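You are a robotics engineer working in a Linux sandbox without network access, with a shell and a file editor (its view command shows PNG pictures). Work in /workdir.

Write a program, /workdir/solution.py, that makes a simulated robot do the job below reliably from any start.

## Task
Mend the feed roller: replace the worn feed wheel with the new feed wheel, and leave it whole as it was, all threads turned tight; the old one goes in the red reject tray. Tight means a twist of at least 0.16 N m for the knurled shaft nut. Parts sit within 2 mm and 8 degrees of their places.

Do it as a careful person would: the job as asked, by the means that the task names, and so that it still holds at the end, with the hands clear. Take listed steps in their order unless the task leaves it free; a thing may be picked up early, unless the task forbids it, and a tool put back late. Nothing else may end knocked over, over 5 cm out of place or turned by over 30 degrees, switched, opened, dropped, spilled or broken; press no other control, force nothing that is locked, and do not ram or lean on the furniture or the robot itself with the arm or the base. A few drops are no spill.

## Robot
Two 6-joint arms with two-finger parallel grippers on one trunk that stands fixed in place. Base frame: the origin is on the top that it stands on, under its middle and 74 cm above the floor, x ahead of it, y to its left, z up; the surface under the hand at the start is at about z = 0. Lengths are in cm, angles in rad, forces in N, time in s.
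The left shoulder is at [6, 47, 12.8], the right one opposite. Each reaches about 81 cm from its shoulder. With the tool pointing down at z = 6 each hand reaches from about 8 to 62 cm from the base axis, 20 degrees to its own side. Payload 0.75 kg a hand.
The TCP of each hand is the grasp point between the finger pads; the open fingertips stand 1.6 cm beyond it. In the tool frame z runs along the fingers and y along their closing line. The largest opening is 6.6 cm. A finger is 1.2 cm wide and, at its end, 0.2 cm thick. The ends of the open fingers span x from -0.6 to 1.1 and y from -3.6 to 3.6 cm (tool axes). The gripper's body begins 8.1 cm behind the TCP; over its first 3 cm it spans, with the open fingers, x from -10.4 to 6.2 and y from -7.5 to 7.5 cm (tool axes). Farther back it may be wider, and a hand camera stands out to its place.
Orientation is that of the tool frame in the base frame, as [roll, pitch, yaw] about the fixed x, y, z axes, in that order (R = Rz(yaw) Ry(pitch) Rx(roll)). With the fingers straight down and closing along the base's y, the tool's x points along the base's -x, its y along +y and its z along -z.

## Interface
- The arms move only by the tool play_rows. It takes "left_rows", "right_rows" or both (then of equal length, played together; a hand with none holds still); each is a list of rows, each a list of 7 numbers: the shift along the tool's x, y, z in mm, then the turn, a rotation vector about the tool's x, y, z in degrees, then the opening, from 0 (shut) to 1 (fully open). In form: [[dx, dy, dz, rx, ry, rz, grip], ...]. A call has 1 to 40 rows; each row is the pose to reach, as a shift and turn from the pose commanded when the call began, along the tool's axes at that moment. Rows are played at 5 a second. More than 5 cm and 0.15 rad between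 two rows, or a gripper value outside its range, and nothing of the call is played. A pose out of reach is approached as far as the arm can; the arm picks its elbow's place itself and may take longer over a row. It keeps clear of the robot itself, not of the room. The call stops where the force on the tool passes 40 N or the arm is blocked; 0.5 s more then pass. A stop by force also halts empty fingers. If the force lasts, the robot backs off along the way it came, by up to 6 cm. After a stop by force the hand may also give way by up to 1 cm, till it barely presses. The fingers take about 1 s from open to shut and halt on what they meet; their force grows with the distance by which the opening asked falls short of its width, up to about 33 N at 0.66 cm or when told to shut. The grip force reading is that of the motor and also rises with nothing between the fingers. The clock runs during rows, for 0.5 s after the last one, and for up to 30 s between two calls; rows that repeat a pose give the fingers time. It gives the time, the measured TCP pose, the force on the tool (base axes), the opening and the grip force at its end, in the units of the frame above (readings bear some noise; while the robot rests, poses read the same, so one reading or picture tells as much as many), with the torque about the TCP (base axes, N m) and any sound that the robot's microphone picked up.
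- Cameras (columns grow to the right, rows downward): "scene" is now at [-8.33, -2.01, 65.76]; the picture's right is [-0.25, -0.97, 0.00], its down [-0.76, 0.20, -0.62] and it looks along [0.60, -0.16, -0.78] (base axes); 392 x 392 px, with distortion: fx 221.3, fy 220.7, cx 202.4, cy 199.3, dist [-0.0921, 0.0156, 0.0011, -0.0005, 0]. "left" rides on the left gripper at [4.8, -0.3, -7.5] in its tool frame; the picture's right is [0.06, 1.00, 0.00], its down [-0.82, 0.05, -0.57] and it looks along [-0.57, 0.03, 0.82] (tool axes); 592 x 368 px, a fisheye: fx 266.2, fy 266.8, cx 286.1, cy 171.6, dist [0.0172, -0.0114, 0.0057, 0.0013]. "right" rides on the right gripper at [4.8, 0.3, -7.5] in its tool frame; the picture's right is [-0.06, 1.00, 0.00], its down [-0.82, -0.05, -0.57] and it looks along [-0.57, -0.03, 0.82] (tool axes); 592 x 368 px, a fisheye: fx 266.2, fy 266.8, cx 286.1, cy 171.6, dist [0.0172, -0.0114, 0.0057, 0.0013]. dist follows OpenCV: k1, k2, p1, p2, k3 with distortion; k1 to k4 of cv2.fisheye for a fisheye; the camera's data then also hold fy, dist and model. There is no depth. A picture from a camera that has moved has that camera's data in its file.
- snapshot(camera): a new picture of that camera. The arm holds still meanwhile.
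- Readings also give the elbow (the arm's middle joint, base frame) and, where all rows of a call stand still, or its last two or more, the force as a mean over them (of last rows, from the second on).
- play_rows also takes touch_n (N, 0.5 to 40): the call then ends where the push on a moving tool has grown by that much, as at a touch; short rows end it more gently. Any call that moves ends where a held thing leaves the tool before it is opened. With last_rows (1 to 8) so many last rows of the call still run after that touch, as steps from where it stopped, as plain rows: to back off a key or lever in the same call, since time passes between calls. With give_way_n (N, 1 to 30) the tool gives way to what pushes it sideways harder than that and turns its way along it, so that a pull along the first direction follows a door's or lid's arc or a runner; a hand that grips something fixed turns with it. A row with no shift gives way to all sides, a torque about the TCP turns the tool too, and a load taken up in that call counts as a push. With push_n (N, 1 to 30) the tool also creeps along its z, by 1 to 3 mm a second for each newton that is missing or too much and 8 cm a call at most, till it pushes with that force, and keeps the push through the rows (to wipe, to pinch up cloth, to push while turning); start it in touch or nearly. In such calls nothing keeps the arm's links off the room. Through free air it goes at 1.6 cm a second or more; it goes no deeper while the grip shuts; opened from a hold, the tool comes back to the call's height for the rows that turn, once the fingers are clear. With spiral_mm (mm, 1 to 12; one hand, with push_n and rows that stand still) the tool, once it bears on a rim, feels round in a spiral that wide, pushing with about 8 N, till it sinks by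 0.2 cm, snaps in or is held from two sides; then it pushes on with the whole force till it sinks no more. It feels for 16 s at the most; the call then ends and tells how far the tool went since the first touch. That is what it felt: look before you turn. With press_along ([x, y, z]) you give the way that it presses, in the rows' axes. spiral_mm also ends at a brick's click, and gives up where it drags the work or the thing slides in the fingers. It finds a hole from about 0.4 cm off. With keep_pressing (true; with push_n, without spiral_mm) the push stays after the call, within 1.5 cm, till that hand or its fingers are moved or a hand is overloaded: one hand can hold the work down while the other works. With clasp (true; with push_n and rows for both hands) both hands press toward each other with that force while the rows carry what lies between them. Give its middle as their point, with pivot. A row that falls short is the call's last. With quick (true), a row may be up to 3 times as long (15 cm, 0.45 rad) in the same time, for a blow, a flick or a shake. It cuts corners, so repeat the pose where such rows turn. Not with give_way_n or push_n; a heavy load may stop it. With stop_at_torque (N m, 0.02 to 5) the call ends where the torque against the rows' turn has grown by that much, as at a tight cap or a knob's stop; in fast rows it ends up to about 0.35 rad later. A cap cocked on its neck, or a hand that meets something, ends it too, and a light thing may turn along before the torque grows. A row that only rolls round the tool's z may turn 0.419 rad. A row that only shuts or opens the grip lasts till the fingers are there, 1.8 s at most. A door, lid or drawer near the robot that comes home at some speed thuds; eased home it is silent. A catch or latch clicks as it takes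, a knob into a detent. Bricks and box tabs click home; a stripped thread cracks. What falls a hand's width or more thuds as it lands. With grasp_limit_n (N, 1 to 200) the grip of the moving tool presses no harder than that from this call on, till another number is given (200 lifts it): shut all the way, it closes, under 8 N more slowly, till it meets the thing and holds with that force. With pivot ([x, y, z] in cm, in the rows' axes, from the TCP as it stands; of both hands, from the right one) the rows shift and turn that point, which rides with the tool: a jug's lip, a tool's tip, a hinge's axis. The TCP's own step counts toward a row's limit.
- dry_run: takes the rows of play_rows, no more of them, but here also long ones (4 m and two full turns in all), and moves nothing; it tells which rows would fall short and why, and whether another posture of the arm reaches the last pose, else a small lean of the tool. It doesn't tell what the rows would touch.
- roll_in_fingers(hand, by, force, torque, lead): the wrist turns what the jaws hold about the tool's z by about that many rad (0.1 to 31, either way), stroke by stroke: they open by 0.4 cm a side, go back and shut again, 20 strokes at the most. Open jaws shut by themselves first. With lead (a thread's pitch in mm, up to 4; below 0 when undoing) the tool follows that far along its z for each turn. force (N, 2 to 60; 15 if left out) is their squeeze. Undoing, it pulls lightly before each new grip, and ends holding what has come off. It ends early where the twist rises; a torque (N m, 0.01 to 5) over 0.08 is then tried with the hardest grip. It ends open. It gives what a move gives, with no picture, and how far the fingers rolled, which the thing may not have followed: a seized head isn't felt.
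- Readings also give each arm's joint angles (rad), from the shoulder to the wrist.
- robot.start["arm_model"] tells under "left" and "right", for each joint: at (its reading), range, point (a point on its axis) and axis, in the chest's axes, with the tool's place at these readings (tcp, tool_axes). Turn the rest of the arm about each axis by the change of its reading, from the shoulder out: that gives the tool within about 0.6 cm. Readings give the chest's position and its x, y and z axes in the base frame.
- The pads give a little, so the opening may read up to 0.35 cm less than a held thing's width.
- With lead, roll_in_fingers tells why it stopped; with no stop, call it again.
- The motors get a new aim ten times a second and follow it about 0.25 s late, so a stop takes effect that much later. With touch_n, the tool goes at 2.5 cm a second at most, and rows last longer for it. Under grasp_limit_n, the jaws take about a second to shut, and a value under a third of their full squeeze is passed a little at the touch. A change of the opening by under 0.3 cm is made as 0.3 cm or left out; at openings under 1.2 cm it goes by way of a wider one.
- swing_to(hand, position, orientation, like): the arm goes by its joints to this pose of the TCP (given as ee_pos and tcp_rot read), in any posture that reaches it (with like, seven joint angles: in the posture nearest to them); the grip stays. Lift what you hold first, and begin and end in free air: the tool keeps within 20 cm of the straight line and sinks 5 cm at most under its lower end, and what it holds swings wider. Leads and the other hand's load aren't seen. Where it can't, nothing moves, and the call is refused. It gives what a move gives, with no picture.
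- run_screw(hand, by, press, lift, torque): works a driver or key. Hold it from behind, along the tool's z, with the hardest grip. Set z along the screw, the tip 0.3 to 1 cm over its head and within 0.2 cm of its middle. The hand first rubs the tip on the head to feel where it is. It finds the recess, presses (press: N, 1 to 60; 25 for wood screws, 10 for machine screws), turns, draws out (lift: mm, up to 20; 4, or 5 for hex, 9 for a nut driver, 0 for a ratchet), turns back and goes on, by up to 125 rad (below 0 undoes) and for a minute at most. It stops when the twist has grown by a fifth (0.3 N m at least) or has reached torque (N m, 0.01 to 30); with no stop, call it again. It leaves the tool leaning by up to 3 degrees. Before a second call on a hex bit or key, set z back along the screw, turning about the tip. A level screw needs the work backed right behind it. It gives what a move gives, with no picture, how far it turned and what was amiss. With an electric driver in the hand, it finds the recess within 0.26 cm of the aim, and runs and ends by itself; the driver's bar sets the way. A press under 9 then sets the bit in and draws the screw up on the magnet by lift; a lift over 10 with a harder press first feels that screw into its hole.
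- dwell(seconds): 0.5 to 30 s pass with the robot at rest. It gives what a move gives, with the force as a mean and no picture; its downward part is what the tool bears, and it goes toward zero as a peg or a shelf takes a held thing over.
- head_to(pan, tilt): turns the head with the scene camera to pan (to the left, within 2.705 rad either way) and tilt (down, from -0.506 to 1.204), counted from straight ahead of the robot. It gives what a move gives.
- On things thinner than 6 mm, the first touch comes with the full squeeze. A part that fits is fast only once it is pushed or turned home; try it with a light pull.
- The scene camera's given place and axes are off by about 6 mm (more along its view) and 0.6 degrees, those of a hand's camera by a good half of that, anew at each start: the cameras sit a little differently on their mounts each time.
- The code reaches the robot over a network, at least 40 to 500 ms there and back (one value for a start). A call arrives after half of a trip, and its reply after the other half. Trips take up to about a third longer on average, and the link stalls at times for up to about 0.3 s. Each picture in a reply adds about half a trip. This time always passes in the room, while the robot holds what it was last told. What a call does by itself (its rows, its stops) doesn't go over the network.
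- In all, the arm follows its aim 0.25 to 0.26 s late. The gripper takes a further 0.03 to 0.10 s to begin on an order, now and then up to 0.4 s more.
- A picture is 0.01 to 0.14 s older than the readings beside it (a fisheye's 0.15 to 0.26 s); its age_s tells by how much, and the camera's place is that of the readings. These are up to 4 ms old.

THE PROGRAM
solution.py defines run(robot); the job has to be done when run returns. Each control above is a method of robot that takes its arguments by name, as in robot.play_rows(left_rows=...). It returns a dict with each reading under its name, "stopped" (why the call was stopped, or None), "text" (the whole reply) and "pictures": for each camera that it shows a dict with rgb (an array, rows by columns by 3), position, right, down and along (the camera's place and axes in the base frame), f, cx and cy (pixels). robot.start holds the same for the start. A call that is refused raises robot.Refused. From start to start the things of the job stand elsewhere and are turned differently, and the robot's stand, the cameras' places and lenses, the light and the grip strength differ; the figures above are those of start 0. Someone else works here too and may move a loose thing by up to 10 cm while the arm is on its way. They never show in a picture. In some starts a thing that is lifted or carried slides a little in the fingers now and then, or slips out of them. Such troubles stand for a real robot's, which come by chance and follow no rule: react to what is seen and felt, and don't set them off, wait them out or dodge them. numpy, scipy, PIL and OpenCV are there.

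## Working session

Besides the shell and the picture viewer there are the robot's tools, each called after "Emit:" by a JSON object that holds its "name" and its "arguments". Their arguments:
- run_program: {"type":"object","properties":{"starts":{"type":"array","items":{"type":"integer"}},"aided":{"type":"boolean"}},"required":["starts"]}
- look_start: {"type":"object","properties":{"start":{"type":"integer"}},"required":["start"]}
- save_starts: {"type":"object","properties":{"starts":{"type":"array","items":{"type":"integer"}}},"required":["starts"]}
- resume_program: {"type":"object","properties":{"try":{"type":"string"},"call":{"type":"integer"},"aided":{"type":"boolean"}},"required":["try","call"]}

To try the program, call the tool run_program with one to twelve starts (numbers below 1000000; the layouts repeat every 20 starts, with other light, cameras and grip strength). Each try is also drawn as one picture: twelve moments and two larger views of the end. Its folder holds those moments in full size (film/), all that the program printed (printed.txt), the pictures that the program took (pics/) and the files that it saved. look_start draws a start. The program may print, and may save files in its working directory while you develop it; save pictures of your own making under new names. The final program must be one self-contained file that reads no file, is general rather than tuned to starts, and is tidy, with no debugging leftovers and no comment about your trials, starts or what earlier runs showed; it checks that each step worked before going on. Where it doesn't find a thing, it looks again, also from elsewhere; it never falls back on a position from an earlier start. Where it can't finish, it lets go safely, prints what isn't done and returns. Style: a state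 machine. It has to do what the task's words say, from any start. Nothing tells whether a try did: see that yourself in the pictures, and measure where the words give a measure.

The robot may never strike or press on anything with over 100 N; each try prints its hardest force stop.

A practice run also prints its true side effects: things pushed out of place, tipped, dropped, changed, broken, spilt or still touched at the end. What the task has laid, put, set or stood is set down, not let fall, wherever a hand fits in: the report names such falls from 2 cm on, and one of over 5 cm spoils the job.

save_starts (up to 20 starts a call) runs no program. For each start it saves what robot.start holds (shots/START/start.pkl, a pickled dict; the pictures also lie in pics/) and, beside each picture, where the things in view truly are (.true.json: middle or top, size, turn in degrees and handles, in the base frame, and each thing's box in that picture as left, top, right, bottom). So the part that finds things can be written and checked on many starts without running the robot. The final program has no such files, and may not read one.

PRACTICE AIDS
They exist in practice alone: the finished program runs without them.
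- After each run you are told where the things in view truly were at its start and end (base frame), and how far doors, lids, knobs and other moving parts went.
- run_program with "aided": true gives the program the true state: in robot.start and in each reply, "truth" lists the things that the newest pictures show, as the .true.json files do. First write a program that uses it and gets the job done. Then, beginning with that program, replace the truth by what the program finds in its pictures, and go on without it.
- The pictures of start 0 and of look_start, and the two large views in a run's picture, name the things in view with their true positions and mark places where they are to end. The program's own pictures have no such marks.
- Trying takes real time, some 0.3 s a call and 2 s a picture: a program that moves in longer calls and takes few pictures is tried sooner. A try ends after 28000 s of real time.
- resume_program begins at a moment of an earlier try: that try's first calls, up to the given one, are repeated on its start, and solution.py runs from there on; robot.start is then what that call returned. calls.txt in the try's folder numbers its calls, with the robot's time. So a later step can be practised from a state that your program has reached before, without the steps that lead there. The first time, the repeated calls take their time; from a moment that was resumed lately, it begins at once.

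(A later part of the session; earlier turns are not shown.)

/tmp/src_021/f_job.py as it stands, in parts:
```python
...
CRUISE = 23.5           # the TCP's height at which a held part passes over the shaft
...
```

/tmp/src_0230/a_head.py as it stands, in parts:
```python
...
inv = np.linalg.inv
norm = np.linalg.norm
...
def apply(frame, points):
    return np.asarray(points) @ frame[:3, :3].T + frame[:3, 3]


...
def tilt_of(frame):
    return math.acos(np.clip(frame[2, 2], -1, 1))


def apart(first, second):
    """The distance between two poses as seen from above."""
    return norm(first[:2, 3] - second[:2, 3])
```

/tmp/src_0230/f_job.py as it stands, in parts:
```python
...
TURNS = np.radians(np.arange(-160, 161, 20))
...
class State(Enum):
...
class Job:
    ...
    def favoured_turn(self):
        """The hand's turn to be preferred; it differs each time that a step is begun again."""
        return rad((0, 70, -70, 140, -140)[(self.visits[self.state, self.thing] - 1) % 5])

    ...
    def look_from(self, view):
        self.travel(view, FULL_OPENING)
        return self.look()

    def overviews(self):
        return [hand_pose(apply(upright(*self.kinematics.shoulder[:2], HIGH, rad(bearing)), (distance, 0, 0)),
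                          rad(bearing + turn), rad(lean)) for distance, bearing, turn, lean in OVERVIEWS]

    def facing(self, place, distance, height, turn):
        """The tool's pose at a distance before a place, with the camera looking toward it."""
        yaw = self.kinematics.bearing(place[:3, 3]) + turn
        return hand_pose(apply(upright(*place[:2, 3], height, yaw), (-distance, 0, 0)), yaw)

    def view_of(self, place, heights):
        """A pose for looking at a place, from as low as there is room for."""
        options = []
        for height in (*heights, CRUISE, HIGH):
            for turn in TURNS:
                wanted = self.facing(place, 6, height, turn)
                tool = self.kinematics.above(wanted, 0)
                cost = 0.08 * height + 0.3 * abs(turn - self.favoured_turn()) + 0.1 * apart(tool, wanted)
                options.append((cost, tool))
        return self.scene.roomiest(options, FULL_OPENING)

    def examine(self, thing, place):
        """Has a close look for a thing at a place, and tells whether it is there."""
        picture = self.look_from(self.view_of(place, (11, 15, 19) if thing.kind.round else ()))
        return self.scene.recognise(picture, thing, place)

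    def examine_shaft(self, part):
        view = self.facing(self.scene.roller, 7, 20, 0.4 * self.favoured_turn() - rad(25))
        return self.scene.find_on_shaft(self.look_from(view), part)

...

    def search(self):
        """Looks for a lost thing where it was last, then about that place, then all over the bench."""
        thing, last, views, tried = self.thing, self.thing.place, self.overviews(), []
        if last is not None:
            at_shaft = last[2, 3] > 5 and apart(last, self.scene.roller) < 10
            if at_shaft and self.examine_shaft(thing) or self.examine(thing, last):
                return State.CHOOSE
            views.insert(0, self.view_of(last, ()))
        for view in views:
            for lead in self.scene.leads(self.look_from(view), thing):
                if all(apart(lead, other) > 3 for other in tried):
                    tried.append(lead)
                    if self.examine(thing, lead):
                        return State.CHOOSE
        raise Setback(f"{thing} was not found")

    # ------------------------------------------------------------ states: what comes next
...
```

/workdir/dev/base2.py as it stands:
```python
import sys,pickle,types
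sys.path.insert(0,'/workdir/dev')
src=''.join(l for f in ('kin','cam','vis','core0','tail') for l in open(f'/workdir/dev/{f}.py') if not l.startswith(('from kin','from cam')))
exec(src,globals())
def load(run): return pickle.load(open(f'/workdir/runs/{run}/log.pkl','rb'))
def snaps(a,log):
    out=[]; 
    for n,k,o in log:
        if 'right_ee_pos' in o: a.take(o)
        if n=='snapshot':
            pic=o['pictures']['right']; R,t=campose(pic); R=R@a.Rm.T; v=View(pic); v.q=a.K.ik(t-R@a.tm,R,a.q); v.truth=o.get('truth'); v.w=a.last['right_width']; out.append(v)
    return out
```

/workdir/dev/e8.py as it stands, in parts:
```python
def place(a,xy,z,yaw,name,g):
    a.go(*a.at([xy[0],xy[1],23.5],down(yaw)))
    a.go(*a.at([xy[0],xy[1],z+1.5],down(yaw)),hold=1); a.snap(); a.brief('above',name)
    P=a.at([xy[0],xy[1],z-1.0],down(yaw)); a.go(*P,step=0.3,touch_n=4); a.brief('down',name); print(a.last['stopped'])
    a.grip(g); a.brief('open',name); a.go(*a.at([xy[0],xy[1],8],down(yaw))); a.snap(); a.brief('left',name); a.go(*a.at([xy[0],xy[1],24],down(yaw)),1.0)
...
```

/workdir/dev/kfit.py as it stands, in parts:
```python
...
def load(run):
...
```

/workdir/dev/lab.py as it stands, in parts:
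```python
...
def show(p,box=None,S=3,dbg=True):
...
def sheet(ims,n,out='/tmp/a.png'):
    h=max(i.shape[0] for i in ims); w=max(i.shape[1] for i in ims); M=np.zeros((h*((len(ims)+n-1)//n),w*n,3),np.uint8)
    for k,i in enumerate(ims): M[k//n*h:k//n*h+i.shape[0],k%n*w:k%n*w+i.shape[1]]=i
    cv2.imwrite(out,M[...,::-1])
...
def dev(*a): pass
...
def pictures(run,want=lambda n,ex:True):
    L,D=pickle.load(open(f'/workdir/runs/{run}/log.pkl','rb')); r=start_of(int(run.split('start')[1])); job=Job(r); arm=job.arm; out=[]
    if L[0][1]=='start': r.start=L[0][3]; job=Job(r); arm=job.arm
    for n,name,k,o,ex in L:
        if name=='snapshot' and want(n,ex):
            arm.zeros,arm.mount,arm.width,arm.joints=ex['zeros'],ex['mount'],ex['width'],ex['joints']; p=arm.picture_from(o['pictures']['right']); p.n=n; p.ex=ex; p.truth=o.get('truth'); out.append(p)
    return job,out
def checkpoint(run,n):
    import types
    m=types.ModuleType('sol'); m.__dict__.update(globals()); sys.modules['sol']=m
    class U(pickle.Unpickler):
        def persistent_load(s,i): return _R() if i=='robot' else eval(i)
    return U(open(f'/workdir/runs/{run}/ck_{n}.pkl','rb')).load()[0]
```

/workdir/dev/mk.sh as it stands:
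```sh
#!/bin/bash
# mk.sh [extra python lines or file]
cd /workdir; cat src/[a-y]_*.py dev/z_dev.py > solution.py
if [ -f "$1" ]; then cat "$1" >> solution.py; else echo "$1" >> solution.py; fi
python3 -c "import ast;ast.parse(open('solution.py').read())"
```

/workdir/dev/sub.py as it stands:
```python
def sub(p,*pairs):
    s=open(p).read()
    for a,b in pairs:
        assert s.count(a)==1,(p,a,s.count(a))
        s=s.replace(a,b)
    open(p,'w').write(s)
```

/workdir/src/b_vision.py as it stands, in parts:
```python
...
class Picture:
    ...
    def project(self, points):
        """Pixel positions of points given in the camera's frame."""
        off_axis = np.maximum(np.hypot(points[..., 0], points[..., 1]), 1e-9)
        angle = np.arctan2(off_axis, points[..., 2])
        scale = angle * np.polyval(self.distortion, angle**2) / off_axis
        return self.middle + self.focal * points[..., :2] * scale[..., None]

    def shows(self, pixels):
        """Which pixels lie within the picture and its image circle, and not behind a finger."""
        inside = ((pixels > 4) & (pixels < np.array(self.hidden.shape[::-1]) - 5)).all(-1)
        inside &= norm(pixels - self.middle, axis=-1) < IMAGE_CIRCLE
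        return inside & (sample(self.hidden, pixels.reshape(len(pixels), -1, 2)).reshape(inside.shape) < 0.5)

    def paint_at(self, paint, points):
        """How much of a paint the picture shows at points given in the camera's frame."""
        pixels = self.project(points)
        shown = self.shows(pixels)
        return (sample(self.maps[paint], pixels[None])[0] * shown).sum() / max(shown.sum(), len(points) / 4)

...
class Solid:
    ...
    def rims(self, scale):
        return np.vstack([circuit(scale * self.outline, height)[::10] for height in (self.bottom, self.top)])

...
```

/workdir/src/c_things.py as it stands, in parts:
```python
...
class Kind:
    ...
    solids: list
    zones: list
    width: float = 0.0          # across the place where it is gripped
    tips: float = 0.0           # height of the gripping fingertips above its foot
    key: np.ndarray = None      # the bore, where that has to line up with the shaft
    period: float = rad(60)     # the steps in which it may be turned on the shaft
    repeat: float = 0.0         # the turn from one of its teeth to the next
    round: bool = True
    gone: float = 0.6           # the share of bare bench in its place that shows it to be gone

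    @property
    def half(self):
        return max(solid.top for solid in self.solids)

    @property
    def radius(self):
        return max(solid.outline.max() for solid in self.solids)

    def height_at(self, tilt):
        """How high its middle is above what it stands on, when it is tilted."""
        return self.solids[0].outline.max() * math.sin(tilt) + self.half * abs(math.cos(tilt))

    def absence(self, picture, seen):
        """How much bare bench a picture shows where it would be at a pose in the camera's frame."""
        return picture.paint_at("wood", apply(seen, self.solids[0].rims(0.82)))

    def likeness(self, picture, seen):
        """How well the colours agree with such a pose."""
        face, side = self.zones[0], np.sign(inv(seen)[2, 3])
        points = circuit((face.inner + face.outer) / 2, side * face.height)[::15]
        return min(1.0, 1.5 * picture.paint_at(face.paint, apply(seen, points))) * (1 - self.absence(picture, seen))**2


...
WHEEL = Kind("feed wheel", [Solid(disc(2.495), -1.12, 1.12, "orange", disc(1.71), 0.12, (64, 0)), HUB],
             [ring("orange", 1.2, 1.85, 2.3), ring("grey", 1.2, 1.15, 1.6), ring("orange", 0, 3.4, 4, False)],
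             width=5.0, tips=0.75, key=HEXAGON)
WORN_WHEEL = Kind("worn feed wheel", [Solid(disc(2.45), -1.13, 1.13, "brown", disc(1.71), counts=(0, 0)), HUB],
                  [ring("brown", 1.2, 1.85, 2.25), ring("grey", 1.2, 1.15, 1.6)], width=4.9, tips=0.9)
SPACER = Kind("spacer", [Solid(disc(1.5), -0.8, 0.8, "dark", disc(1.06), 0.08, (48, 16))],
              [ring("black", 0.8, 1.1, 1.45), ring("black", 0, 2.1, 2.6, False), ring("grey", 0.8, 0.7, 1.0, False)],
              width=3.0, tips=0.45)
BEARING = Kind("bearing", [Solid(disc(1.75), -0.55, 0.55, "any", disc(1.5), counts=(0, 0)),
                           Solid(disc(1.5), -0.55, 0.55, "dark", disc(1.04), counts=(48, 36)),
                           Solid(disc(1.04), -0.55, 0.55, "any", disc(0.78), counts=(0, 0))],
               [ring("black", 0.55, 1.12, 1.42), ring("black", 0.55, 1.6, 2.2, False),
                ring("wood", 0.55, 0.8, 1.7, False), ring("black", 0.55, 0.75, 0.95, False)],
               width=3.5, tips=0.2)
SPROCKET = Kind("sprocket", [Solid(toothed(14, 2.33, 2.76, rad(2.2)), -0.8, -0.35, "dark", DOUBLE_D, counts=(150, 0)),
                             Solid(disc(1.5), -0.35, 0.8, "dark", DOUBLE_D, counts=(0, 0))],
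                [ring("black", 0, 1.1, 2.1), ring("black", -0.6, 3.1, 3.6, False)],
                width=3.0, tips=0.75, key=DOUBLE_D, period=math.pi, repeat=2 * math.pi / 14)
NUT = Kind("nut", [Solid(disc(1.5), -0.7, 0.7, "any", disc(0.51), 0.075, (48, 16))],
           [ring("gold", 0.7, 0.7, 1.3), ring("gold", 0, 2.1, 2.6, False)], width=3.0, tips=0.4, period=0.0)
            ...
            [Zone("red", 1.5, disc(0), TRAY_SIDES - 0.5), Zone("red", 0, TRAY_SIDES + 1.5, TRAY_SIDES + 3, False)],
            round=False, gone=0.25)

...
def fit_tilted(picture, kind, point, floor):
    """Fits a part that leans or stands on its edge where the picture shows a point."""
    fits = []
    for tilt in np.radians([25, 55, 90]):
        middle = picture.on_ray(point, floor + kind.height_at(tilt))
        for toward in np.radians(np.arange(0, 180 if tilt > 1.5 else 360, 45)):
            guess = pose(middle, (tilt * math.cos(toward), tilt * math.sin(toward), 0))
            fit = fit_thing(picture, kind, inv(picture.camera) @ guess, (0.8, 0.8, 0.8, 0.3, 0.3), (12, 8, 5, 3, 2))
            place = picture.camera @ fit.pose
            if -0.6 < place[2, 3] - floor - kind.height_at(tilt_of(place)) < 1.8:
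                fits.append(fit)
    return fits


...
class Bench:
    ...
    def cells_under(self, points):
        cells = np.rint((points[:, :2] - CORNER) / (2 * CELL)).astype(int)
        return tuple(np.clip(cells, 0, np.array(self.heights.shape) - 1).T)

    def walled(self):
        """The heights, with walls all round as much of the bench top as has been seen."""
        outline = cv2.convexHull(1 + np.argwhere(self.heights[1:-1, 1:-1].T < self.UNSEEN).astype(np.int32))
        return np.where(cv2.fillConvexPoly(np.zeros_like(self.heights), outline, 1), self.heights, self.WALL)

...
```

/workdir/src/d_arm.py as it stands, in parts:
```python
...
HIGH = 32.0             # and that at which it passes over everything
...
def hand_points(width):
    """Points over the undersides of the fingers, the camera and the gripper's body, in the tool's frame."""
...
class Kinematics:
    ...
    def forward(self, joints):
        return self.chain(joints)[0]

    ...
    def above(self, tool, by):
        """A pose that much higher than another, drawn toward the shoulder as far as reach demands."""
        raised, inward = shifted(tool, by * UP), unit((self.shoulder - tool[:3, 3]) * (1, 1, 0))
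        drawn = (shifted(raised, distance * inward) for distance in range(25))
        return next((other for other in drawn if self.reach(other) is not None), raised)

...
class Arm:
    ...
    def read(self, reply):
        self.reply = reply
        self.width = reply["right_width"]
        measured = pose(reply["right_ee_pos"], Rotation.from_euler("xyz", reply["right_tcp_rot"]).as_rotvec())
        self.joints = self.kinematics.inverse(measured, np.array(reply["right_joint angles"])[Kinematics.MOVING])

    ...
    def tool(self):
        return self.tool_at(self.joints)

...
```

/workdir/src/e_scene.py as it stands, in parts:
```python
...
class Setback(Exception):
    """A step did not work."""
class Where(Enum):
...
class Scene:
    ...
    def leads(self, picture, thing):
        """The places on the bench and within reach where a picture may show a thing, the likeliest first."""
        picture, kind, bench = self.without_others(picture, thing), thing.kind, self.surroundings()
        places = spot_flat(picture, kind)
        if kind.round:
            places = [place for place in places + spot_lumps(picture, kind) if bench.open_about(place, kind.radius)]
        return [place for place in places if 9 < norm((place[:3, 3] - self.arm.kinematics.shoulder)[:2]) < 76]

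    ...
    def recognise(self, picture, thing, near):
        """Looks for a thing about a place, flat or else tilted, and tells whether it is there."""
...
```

```bash
cd /workdir && cat > dev/fp.py <<'E'
exec(open('/workdir/dev/lab.py').read())
import re
from multiprocessing import Pool
def one(run):
    out=[]; txt=open(f'/workdir/runs/{run}/dev.txt').read(); n0=int(re.findall(r'(\d+) #### DROP',txt)[-1])
    cks=sorted(int(re.findall(r'ck_(\d+)',f)[0]) for f in glob.glob(f'/workdir/runs/{run}/ck_*.pkl')); job=checkpoint(run,min(c for c in cks if c>n0))
    _,P=pictures(run,lambda n,ex:n>n0 and ex['state']=='SEARCH' and ex['part']==job.thing.kind.name)
    seen=[]; th=job.thing; place0=th.place; g=globals(); inner=g['best_of']; last=[]
    def bo(p,f): o=inner(p,f); last[:]=[o,p]; return o
    g['best_of']=bo
    for p in P:
        if any(apart(p.tool,o)<3 and abs(p.tool[2,3]-o[2,3])<2 for o in seen): continue
        seen.append(p.tool); done=[]
        for l in job.scene.leads(p,th):
            if apart(l,p.camera)>20 or any(apart(l,o)<3 for o in done): continue
            done.append(l); th.place=place0
            if job.scene.recognise(p,th,l):
                d=min([norm(np.array(t['centre'][:2])-th.place[:2,3]) for t in p.truth if th.kind.name in t['name'] and 'centre' in t]+[99]); f=last[0]
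                out.append(f"\n  {p.n} {'ok' if d<2.5 else 'FALSE'} {th.place[:3,3].round(1)} tilt {math.degrees(tilt_of(th.place)):.0f} camz {p.camera[2,3]:.0f} {f.support:.2f}/{f.count}/{f.share:.2f}/L{f.kind.likeness(last[1],f.pose):.2f}")
            th.where=Where.LOST
    g['best_of']=inner
    return f'{run} {th} '+''.join(out)
for r in Pool(2).map(one,sys.argv[1:],1): print(r)
E
time python dev/fp.py 037_start{21,22,23,24,25,26,27,28,29,30}
```

```text
037_start21 the nut 
037_start22 the nut 
037_start23 the nut 
037_start24 the spacer 
037_start25 the nut 
037_start26 the nut 
  97 ok [ 52.2 -11.3   0.7] tilt 0 camz 31 0.77/34/0.77/L1.00
037_start27 the bearing 
  203 ok [58.4 -8.3  0.5] tilt 0 camz 23 0.92/46/0.55/L0.93
  211 ok [58.5 -8.3  0.6] tilt 0 camz 27 0.89/33/0.39/L0.89
037_start28 the bearing 
  185 FALSE [ 40.8 -18.8   3.6] tilt 52 camz 19 1.00/22/0.96/L0.46
  185 FALSE [ 40.8 -18.8   3.6] tilt 52 camz 19 1.00/22/0.96/L0.46
037_start29 the nut 
  141 ok [ 40.6 -19.4   0.7] tilt 0 camz 31 0.81/17/0.38/L1.00
  152 ok [ 40.5 -19.5   0.7] tilt 0 camz 39 1.00/34/1.00/L1.00
  155 ok [ 40.5 -19.4   0.7] tilt 0 camz 31 0.74/28/0.74/L1.00
  168 ok [ 40.5 -19.4   0.7] tilt 0 camz 31 0.92/34/0.92/L1.00
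  178 ok [ 40.6 -19.5   0.7] tilt 0 camz 31 0.95/35/0.95/L1.00
037_start30 the spacer 
  149 ok [35.4 -0.9  0.8] tilt 0 camz 28 0.88/21/0.40/L0.99
  168 FALSE [ 38.  -20.6   2. ] tilt 59 camz 22 0.52/16/0.42/L0.39
  218 ok [35.3 -0.9  0.8] tilt 0 camz 19 0.78/38/0.78/L0.99
  222 FALSE [ 37.2 -20.7   1.4] tilt 38 camz 18 0.54/15/0.29/L0.31
real	0m33.344s
user	0m49.527s
sys	0m1.998s
```

```bash
cd /workdir && cat > /tmp/v1.py <<'E'
exec(open('/workdir/dev/lab.py').read())
ims=[]
for run,n,at in(('037_start28',185,(40.8,-18.8,3.6)),('037_start30',168,(38,-20.6,2)),('037_start30',222,(37.2,-20.7,1.4))):
    job,P=pictures(run,lambda m,ex:m==n); p=P[0]; px=p.project(apply(inv(p.camera),at)); x,y=np.int32(px); y=max(y,50)
    for im in (show(p,S=1,dbg=False),np.uint8(255*np.dstack([p.maps['black'],p.maps['wood'],p.maps['blue']]))):
        ims.append(cv2.resize(im[y-50:y+50,x-60:x+60],None,fx=3,fy=3))
sheet(ims[::2]+ims[1::2],3)
E
python /tmp/v1.py; grep -h "fits" runs/03[3-7]_*/dev.txt | grep -v NONE | awk '{for(i=1;i<=NF;i++) if($i=="tilt" && $(i+1)>6) print}' | sed 's/.*fits \[.\([a-z ]*[^,]*\).*tilt \([0-9.]*\) err \(\[.*\]\).*/\1 tilt \2 \3/' | cut -c1-90 | sort | head -70
```

```text
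bearing 0.46/18/0.46/L0.32' tilt 56.3 [19.91 27.92  1.22]
bearing 0.46/18/0.46/L0.43' tilt 55.1 [20.07 27.97  1.23]
bearing 0.54/15/0.54/L0.98' tilt 99.6 [19.44 28.22  1.41]
nut 0.57/27/0.57/L0.31' tilt 54.5 [ 6.14 -2.61  1.04]
nut 0.64/27/0.64/L0.63' tilt 48.2 [36.7  14.06  0.37]
nut 0.66/31/0.66/L0.81' tilt 53.6 [21.66 13.78  0.17]
nut 0.79/26/0.79/L0.13' tilt 43.7 [ 7.37 -4.98  1.15]
spacer 0.46/16/0.35/L0.96' tilt 90.2 [-0.24 -6.16 -5.14]
spacer 0.46/24/0.46/L0.96' tilt 44.7 [ 0.17 -6.36 -5.  ]
spacer 0.47/14/0.47/L0.87' tilt 53.1 [ 2.58 -4.66 -4.83]
spacer 0.47/28/0.47/L0.70' tilt 50.7 [-30.88 -20.62  -5.2 ]
spacer 0.77/17/0.68/L0.99' tilt 67.8 [ 2.1  -3.4  -4.84]
spacer 0.79/27/0.68/L0.13' tilt 38.0 [ 1.21 -3.21 -4.76]
```

View /tmp/a.png

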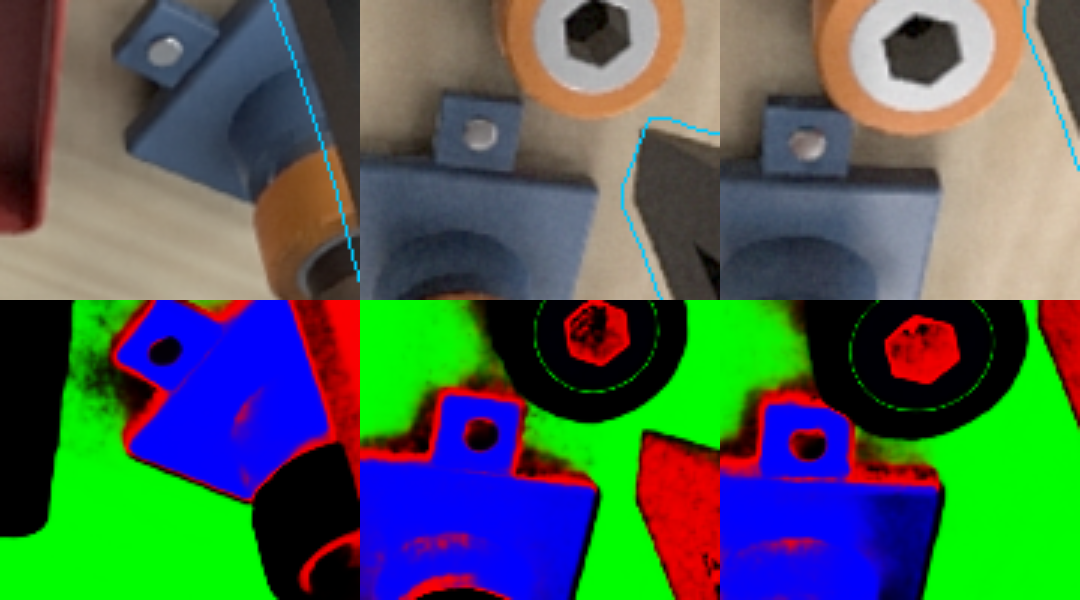

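```bash
cd /workdir && grep -h "fits" runs/0*/dev.txt | grep -v NONE | grep "/L" | awk '{for(i=1;i<=NF;i++) if($i=="tilt" && $(i+1)>6) print}' | sed 's/.*fits \[.\([a-z ]*[^,]*\).*tilt \([0-9.]*\) err \(\[.*\]\).*ttilt\(.*\)/\1 tilt \2 \3 \4/' | grep -E "\[ *-?0\.[0-9]* +-?0\." | cut -c1-80 | sort | uniq | awk 'NR%2==0' | head -30; cat > /tmp/v3.py <<'E'
exec(open('/workdir/dev/lab.py').read())
import glob
K={k.name:k for k in(SPACER,SPROCKET,BEARING,WHEEL,WORN_WHEEL,NUT)}; row={}
for run in sorted(glob.glob('/workdir/runs/036_*'))+sorted(glob.glob('/workdir/runs/034_*'))[:6]:
    run=run.split('/')[-1]
    job,P=pictures(run,lambda n,ex:ex['state'] in('FETCH','PARK','DISCARD','INSPECT'))
    for p in P:
        for name,where,place,seat in p.ex['things']:
            if where in('BENCH','TRAY') and name in K:
                pts=apply(inv(p.camera)@place,K[name].solids[0].rims(0.82))
                if p.shows(p.project(pts)).all() and apart(place,p.tool)<9: row.setdefault(name+where,[]).append((p.paint_at('wood',pts),p.paint_at('ground',pts),p.paint_at('blue',pts)))
for k,v in row.items(): print(k,len(v),np.percentile(v,[50,90,100],0).T.round(2).tolist())
E
python /tmp/v3.py
```

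```text
215   fits nut ['0.98/42/0.86/L1.00'] [ -1.94 -11.85   1.39] yaw -11.1 tilt 89.0
253   fits spacer ['0.98/50/0.98/L0.99'] [ -2.18 -11.92   1.36] yaw 32.9 tilt 89
294   fits bearing ['0.99/83/0.99/L0.90'] [ -1.59 -12.21   1.7 ] yaw -9.2 tilt 8
342   fits feed wheel ['0.88/30/0.34/L0.98'] [ -1.26 -11.39   2.4 ] yaw 35.0 til
nut 0.78/29/0.78/L0.56' tilt 89.7 [ 0.11  0.12 -0.21]  90
nut 1.00/51/1.00/L1.00'] [ -2.03 -15.4    1.38] yaw -34.7  tilt 89.9 [ 0.07  0. 
nutBENCH 24 [[0.0, 0.0, 0.02], [0.0, 0.0, 0.03], [0.0, 0.0, 0.01]]
worn feed wheelTRAY 7 [[0.03, 0.04, 0.04], [0.11, 0.14, 0.18], [0.0, 0.0, 0.0]]
bearingBENCH 9 [[0.14, 0.15, 0.16], [0.16, 0.17, 0.17], [0.02, 0.03, 0.03]]
sprocketBENCH 4 [[0.0, 0.0, 0.0], [0.05, 0.05, 0.05], [0.05, 0.05, 0.05]]
feed wheelBENCH 1 [[0.0, 0.0, 0.0], [0.01, 0.01, 0.01], [0.0, 0.0, 0.0]]
spacerBENCH 1 [[0.0, 0.0, 0.0], [0.01, 0.01, 0.01], [0.01, 0.01, 0.01]]
```

```bash
cd /workdir && cat > /tmp/e1.py <<'E'
exec(open('/workdir/dev/sub.py').read())
sub('/workdir/src/c_things.py',
('''        """How much bare bench a picture shows where it would be at a pose in the camera's frame."""
        return picture.paint_at("wood", apply(seen, self.solids[0].rims(0.82)))
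''','''        """How much bare ground a picture shows where it would be at a pose in the camera's frame."""
        return picture.paint_at(self.ground, apply(seen, self.solids[0].rims(0.82)))
'''),
('''    gone: float = 0.6           # the share of bare bench in its place that shows it to be gone
''','''    ground: str = "ground"      # the paint of what it may stand on
    gone: float = 0.6           # the share of that paint in its place that shows it to be gone
'''),
('''round=False, gone=0.25)''','''round=False, ground="wood", gone=0.25)'''),
('''            if -0.6 < place[2, 3] - floor - kind.height_at(tilt_of(place)) < 1.8:
''','''            if fit.support > 0.6 and -0.6 < place[2, 3] - floor - kind.height_at(tilt_of(place)) < 1.8:
'''))
sub('/workdir/src/f_job.py',
('''        for height in (*heights, CRUISE, HIGH):
            for turn in TURNS:
                wanted = self.facing(place, 6, height, turn)
                tool = self.kinematics.above(wanted, 0)
                cost = 0.08 * height + 0.3 * abs(turn - self.favoured_turn()) + 0.1 * apart(tool, wanted)
                options.append((cost, tool))
''','''        for distance, height in [(6, low) for low in (*heights, CRUISE, HIGH)] + [(16, CRUISE)]:
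            for turn in TURNS:
                wanted = self.facing(place, distance, height, turn)
                tool = self.kinematics.above(wanted, 0)
                cost = 0.08 * height + 0.3 * abs(turn - self.favoured_turn()) + 0.1 * (distance + apart(tool, wanted))
                options.append((cost, tool))
'''),
('''    def search(self):
        """Looks for a lost thing where it was last, then about that place, then all over the bench."""
        thing, last, views, tried = self.thing, self.thing.place, self.overviews(), []
        if last is not None:
            at_shaft = last[2, 3] > 5 and apart(last, self.scene.roller) < 10
            if at_shaft and self.examine_shaft(thing) or self.examine(thing, last):
                return State.CHOOSE
            views.insert(0, self.view_of(last, ()))
        for view in views:
            for lead in self.scene.leads(self.look_from(view), thing):
                if all(apart(lead, other) > 3 for other in tried):
                    tried.append(lead)
                    if self.examine(thing, lead):
                        return State.CHOOSE
        raise Setback(f"{thing} was not found")
''','''    def likely_places(self, thing):
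        """Yields where a thing was last, then what the views about that place and over the bench suggest."""
        last, views, tried = thing.place, self.overviews(), []
        if last is not None:
            yield last
            with contextlib.suppress(Setback):
                views.insert(0, self.view_of(last, ()))
        for view in views:
            for lead in self.scene.leads(self.look_from(view), thing):
                if all(apart(lead, other) > 3 for other in tried):
                    tried.append(lead)
                    yield lead

    def search(self):
        """Looks for a lost thing: on the shaft if it was lost there, and then wherever it may lie."""
        thing, last = self.thing, self.thing.place
        if last is not None and last[2, 3] > 5 and apart(last, self.scene.roller) < 10 and self.examine_shaft(thing):
            return State.CHOOSE
        for place in self.likely_places(thing):
            with contextlib.suppress(Setback):
                if self.examine(thing, place):
                    return State.CHOOSE
        raise Setback(f"{thing} was not found")
'''))
E
python /tmp/e1.py; time python dev/fp.py 037_start{26,27,28,29,30}; grep -h "plan" runs/036_start*/dev.txt | wc -l
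```

```text
037_start26 the nut 
  97 ok [ 52.2 -11.3   0.7] tilt 0 camz 31 0.77/34/0.77/L1.00
037_start27 the bearing 
  203 ok [58.4 -8.3  0.5] tilt 0 camz 23 0.92/46/0.55/L0.88
  211 ok [58.5 -8.3  0.6] tilt 0 camz 27 0.89/33/0.39/L0.85
037_start28 the bearing 
037_start29 the nut 
  141 ok [ 40.6 -19.4   0.7] tilt 0 camz 31 0.81/17/0.38/L1.00
  152 ok [ 40.5 -19.5   0.7] tilt 0 camz 39 1.00/34/1.00/L1.00
  155 ok [ 40.5 -19.4   0.7] tilt 0 camz 31 0.74/28/0.74/L1.00
  168 ok [ 40.5 -19.4   0.7] tilt 0 camz 31 0.92/34/0.92/L1.00
  178 ok [ 40.6 -19.5   0.7] tilt 0 camz 31 0.95/35/0.95/L1.00
037_start30 the spacer 
  149 ok [35.4 -0.9  0.8] tilt 0 camz 28 0.88/21/0.40/L0.97
  218 ok [35.3 -0.9  0.8] tilt 0 camz 19 0.78/38/0.78/L0.97
188
real	0m27.103s
user	0m38.377s
sys	0m1.773s
```

```bash
cd /workdir && cat > /tmp/v6.py <<'E'
exec(open('/workdir/dev/lab.py').read())
import re
from multiprocessing import Pool
def one(run):
    run=run.split('/')[-1]
    try:
        cks=sorted(int(re.findall(r'ck_(\d+)',f)[0]) for f in glob.glob(f'/workdir/runs/{run}/ck_*.pkl')); job=checkpoint(run,cks[0])
    except Exception as e: return None
    L,_=pickle.load(open(f'/workdir/runs/{run}/log.pkl','rb')); b=job.scene.bench; w=b.walled()>50; d=0.5*ndimage.distance_transform_edt(~w); worst=(99,); j=[9,9]
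    for n,name,k,o,ex in L:
        if ex.get('state') in('FETCH','PARK','DISCARD','SEARCH','INSPECT'):
            tool=job.kinematics.forward(ex['joints']+ex['zeros']); m=d[b.cells_under(apply(tool,hand_points(6.6)))].min(); worst=min(worst,(m,n,ex['state'])); j=np.minimum(j,ex['joints'][:2])
    return f"{run[:3]}_{int(run.split('start')[1])%20} {worst[0]:.0f}{worst[2][:2]} {j[0]:.1f} {j[1]:.1f}"
print(' | '.join(r for r in Pool(2).map(one,sorted(glob.glob('/workdir/runs/03[0-6]_*')+glob.glob('/workdir/runs/02[5-9]_*')),1) if r))
E
time python /tmp/v6.py
```

```text
025_0 12PA 0.5 -0.2 | 025_1 10PA 0.5 -0.2 | 025_2 7PA 0.5 -0.3 | 025_3 12FE 0.5 -0.1 | 025_4 0SE -0.2 -0.1 | 025_6 10PA 0.4 -0.2 | 025_8 13PA 0.5 -0.0 | 025_10 14DI 0.4 -0.1 | 025_13 11PA 0.4 -0.1 | 025_15 10PA 0.5 -0.1 | 025_16 7PA 0.5 -0.3 | 025_17 10PA 0.4 -0.1 | 026_7 14SE 0.2 -0.3 | 030_7 17FE 0.1 -0.0 | 031_7 17FE 0.1 -0.2 | 032_4 0FE -0.2 -0.2 | 033_4 4SE -0.1 0.1 | 034_4 7FE 0.0 -0.1 | 035_5 5FE 0.5 -0.2 | 035_7 8PA 0.5 -0.5 | 035_9 7PA 0.5 -0.6 | 035_11 6FE 0.4 -0.2 | 035_12 12PA 0.5 -0.3 | 035_14 7FE 0.5 -0.2 | 035_18 1SE 0.4 -0.5 | 035_19 6FE 0.5 -0.2 | 035_0 9FE 0.5 -0.2 | 035_1 9SE -0.0 -0.5 | 035_18 7FE 0.4 -0.2 | 035_19 8PA 0.5 -0.3 | 036_5 10FE 0.5 -0.2 | 036_11 10FE 0.4 -0.1 | 036_12 12FE 0.7 -0.1 | 036_14 10PA 0.5 -0.1 | 036_19 8PA 0.5 -0.2 | 036_0 12PA 0.5 -0.2 | 036_1 11FE 0.5 -0.2 | 036_2 9PA 0.5 -0.3 | 036_3 12PA 0.5 -0.1 | 036_6 8FE 0.4 -0.1 | 036_18 14PA 0.4 -0.2 | 036_19 12PA 0.5 -0.2
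real	0m3.762s
user	0m3.802s
sys	0m1.121s
```

```bash
cd /workdir && tail -3 dev/x_drop.py && sed -i 's/^SEED=.*/SEED=1; DROPS=6; RADII=(2.0,8.0); KINDS=[NUT,SPROCKET,BEARING,WHEEL,SPACER,WORN_WHEEL]/' dev/x_drop.py && dev/mk.sh dev/x_drop.py
```

```text
    job.state=State.GIVE_UP; job.visits.clear()
    while job.state is not State.DONE: job.state=job.step()
SEED=0; DROPS=9; RADII=(0.5,6.0); KINDS=[NUT,SPROCKET,BEARING,WHEEL,SPACER,WORN_WHEEL]
```

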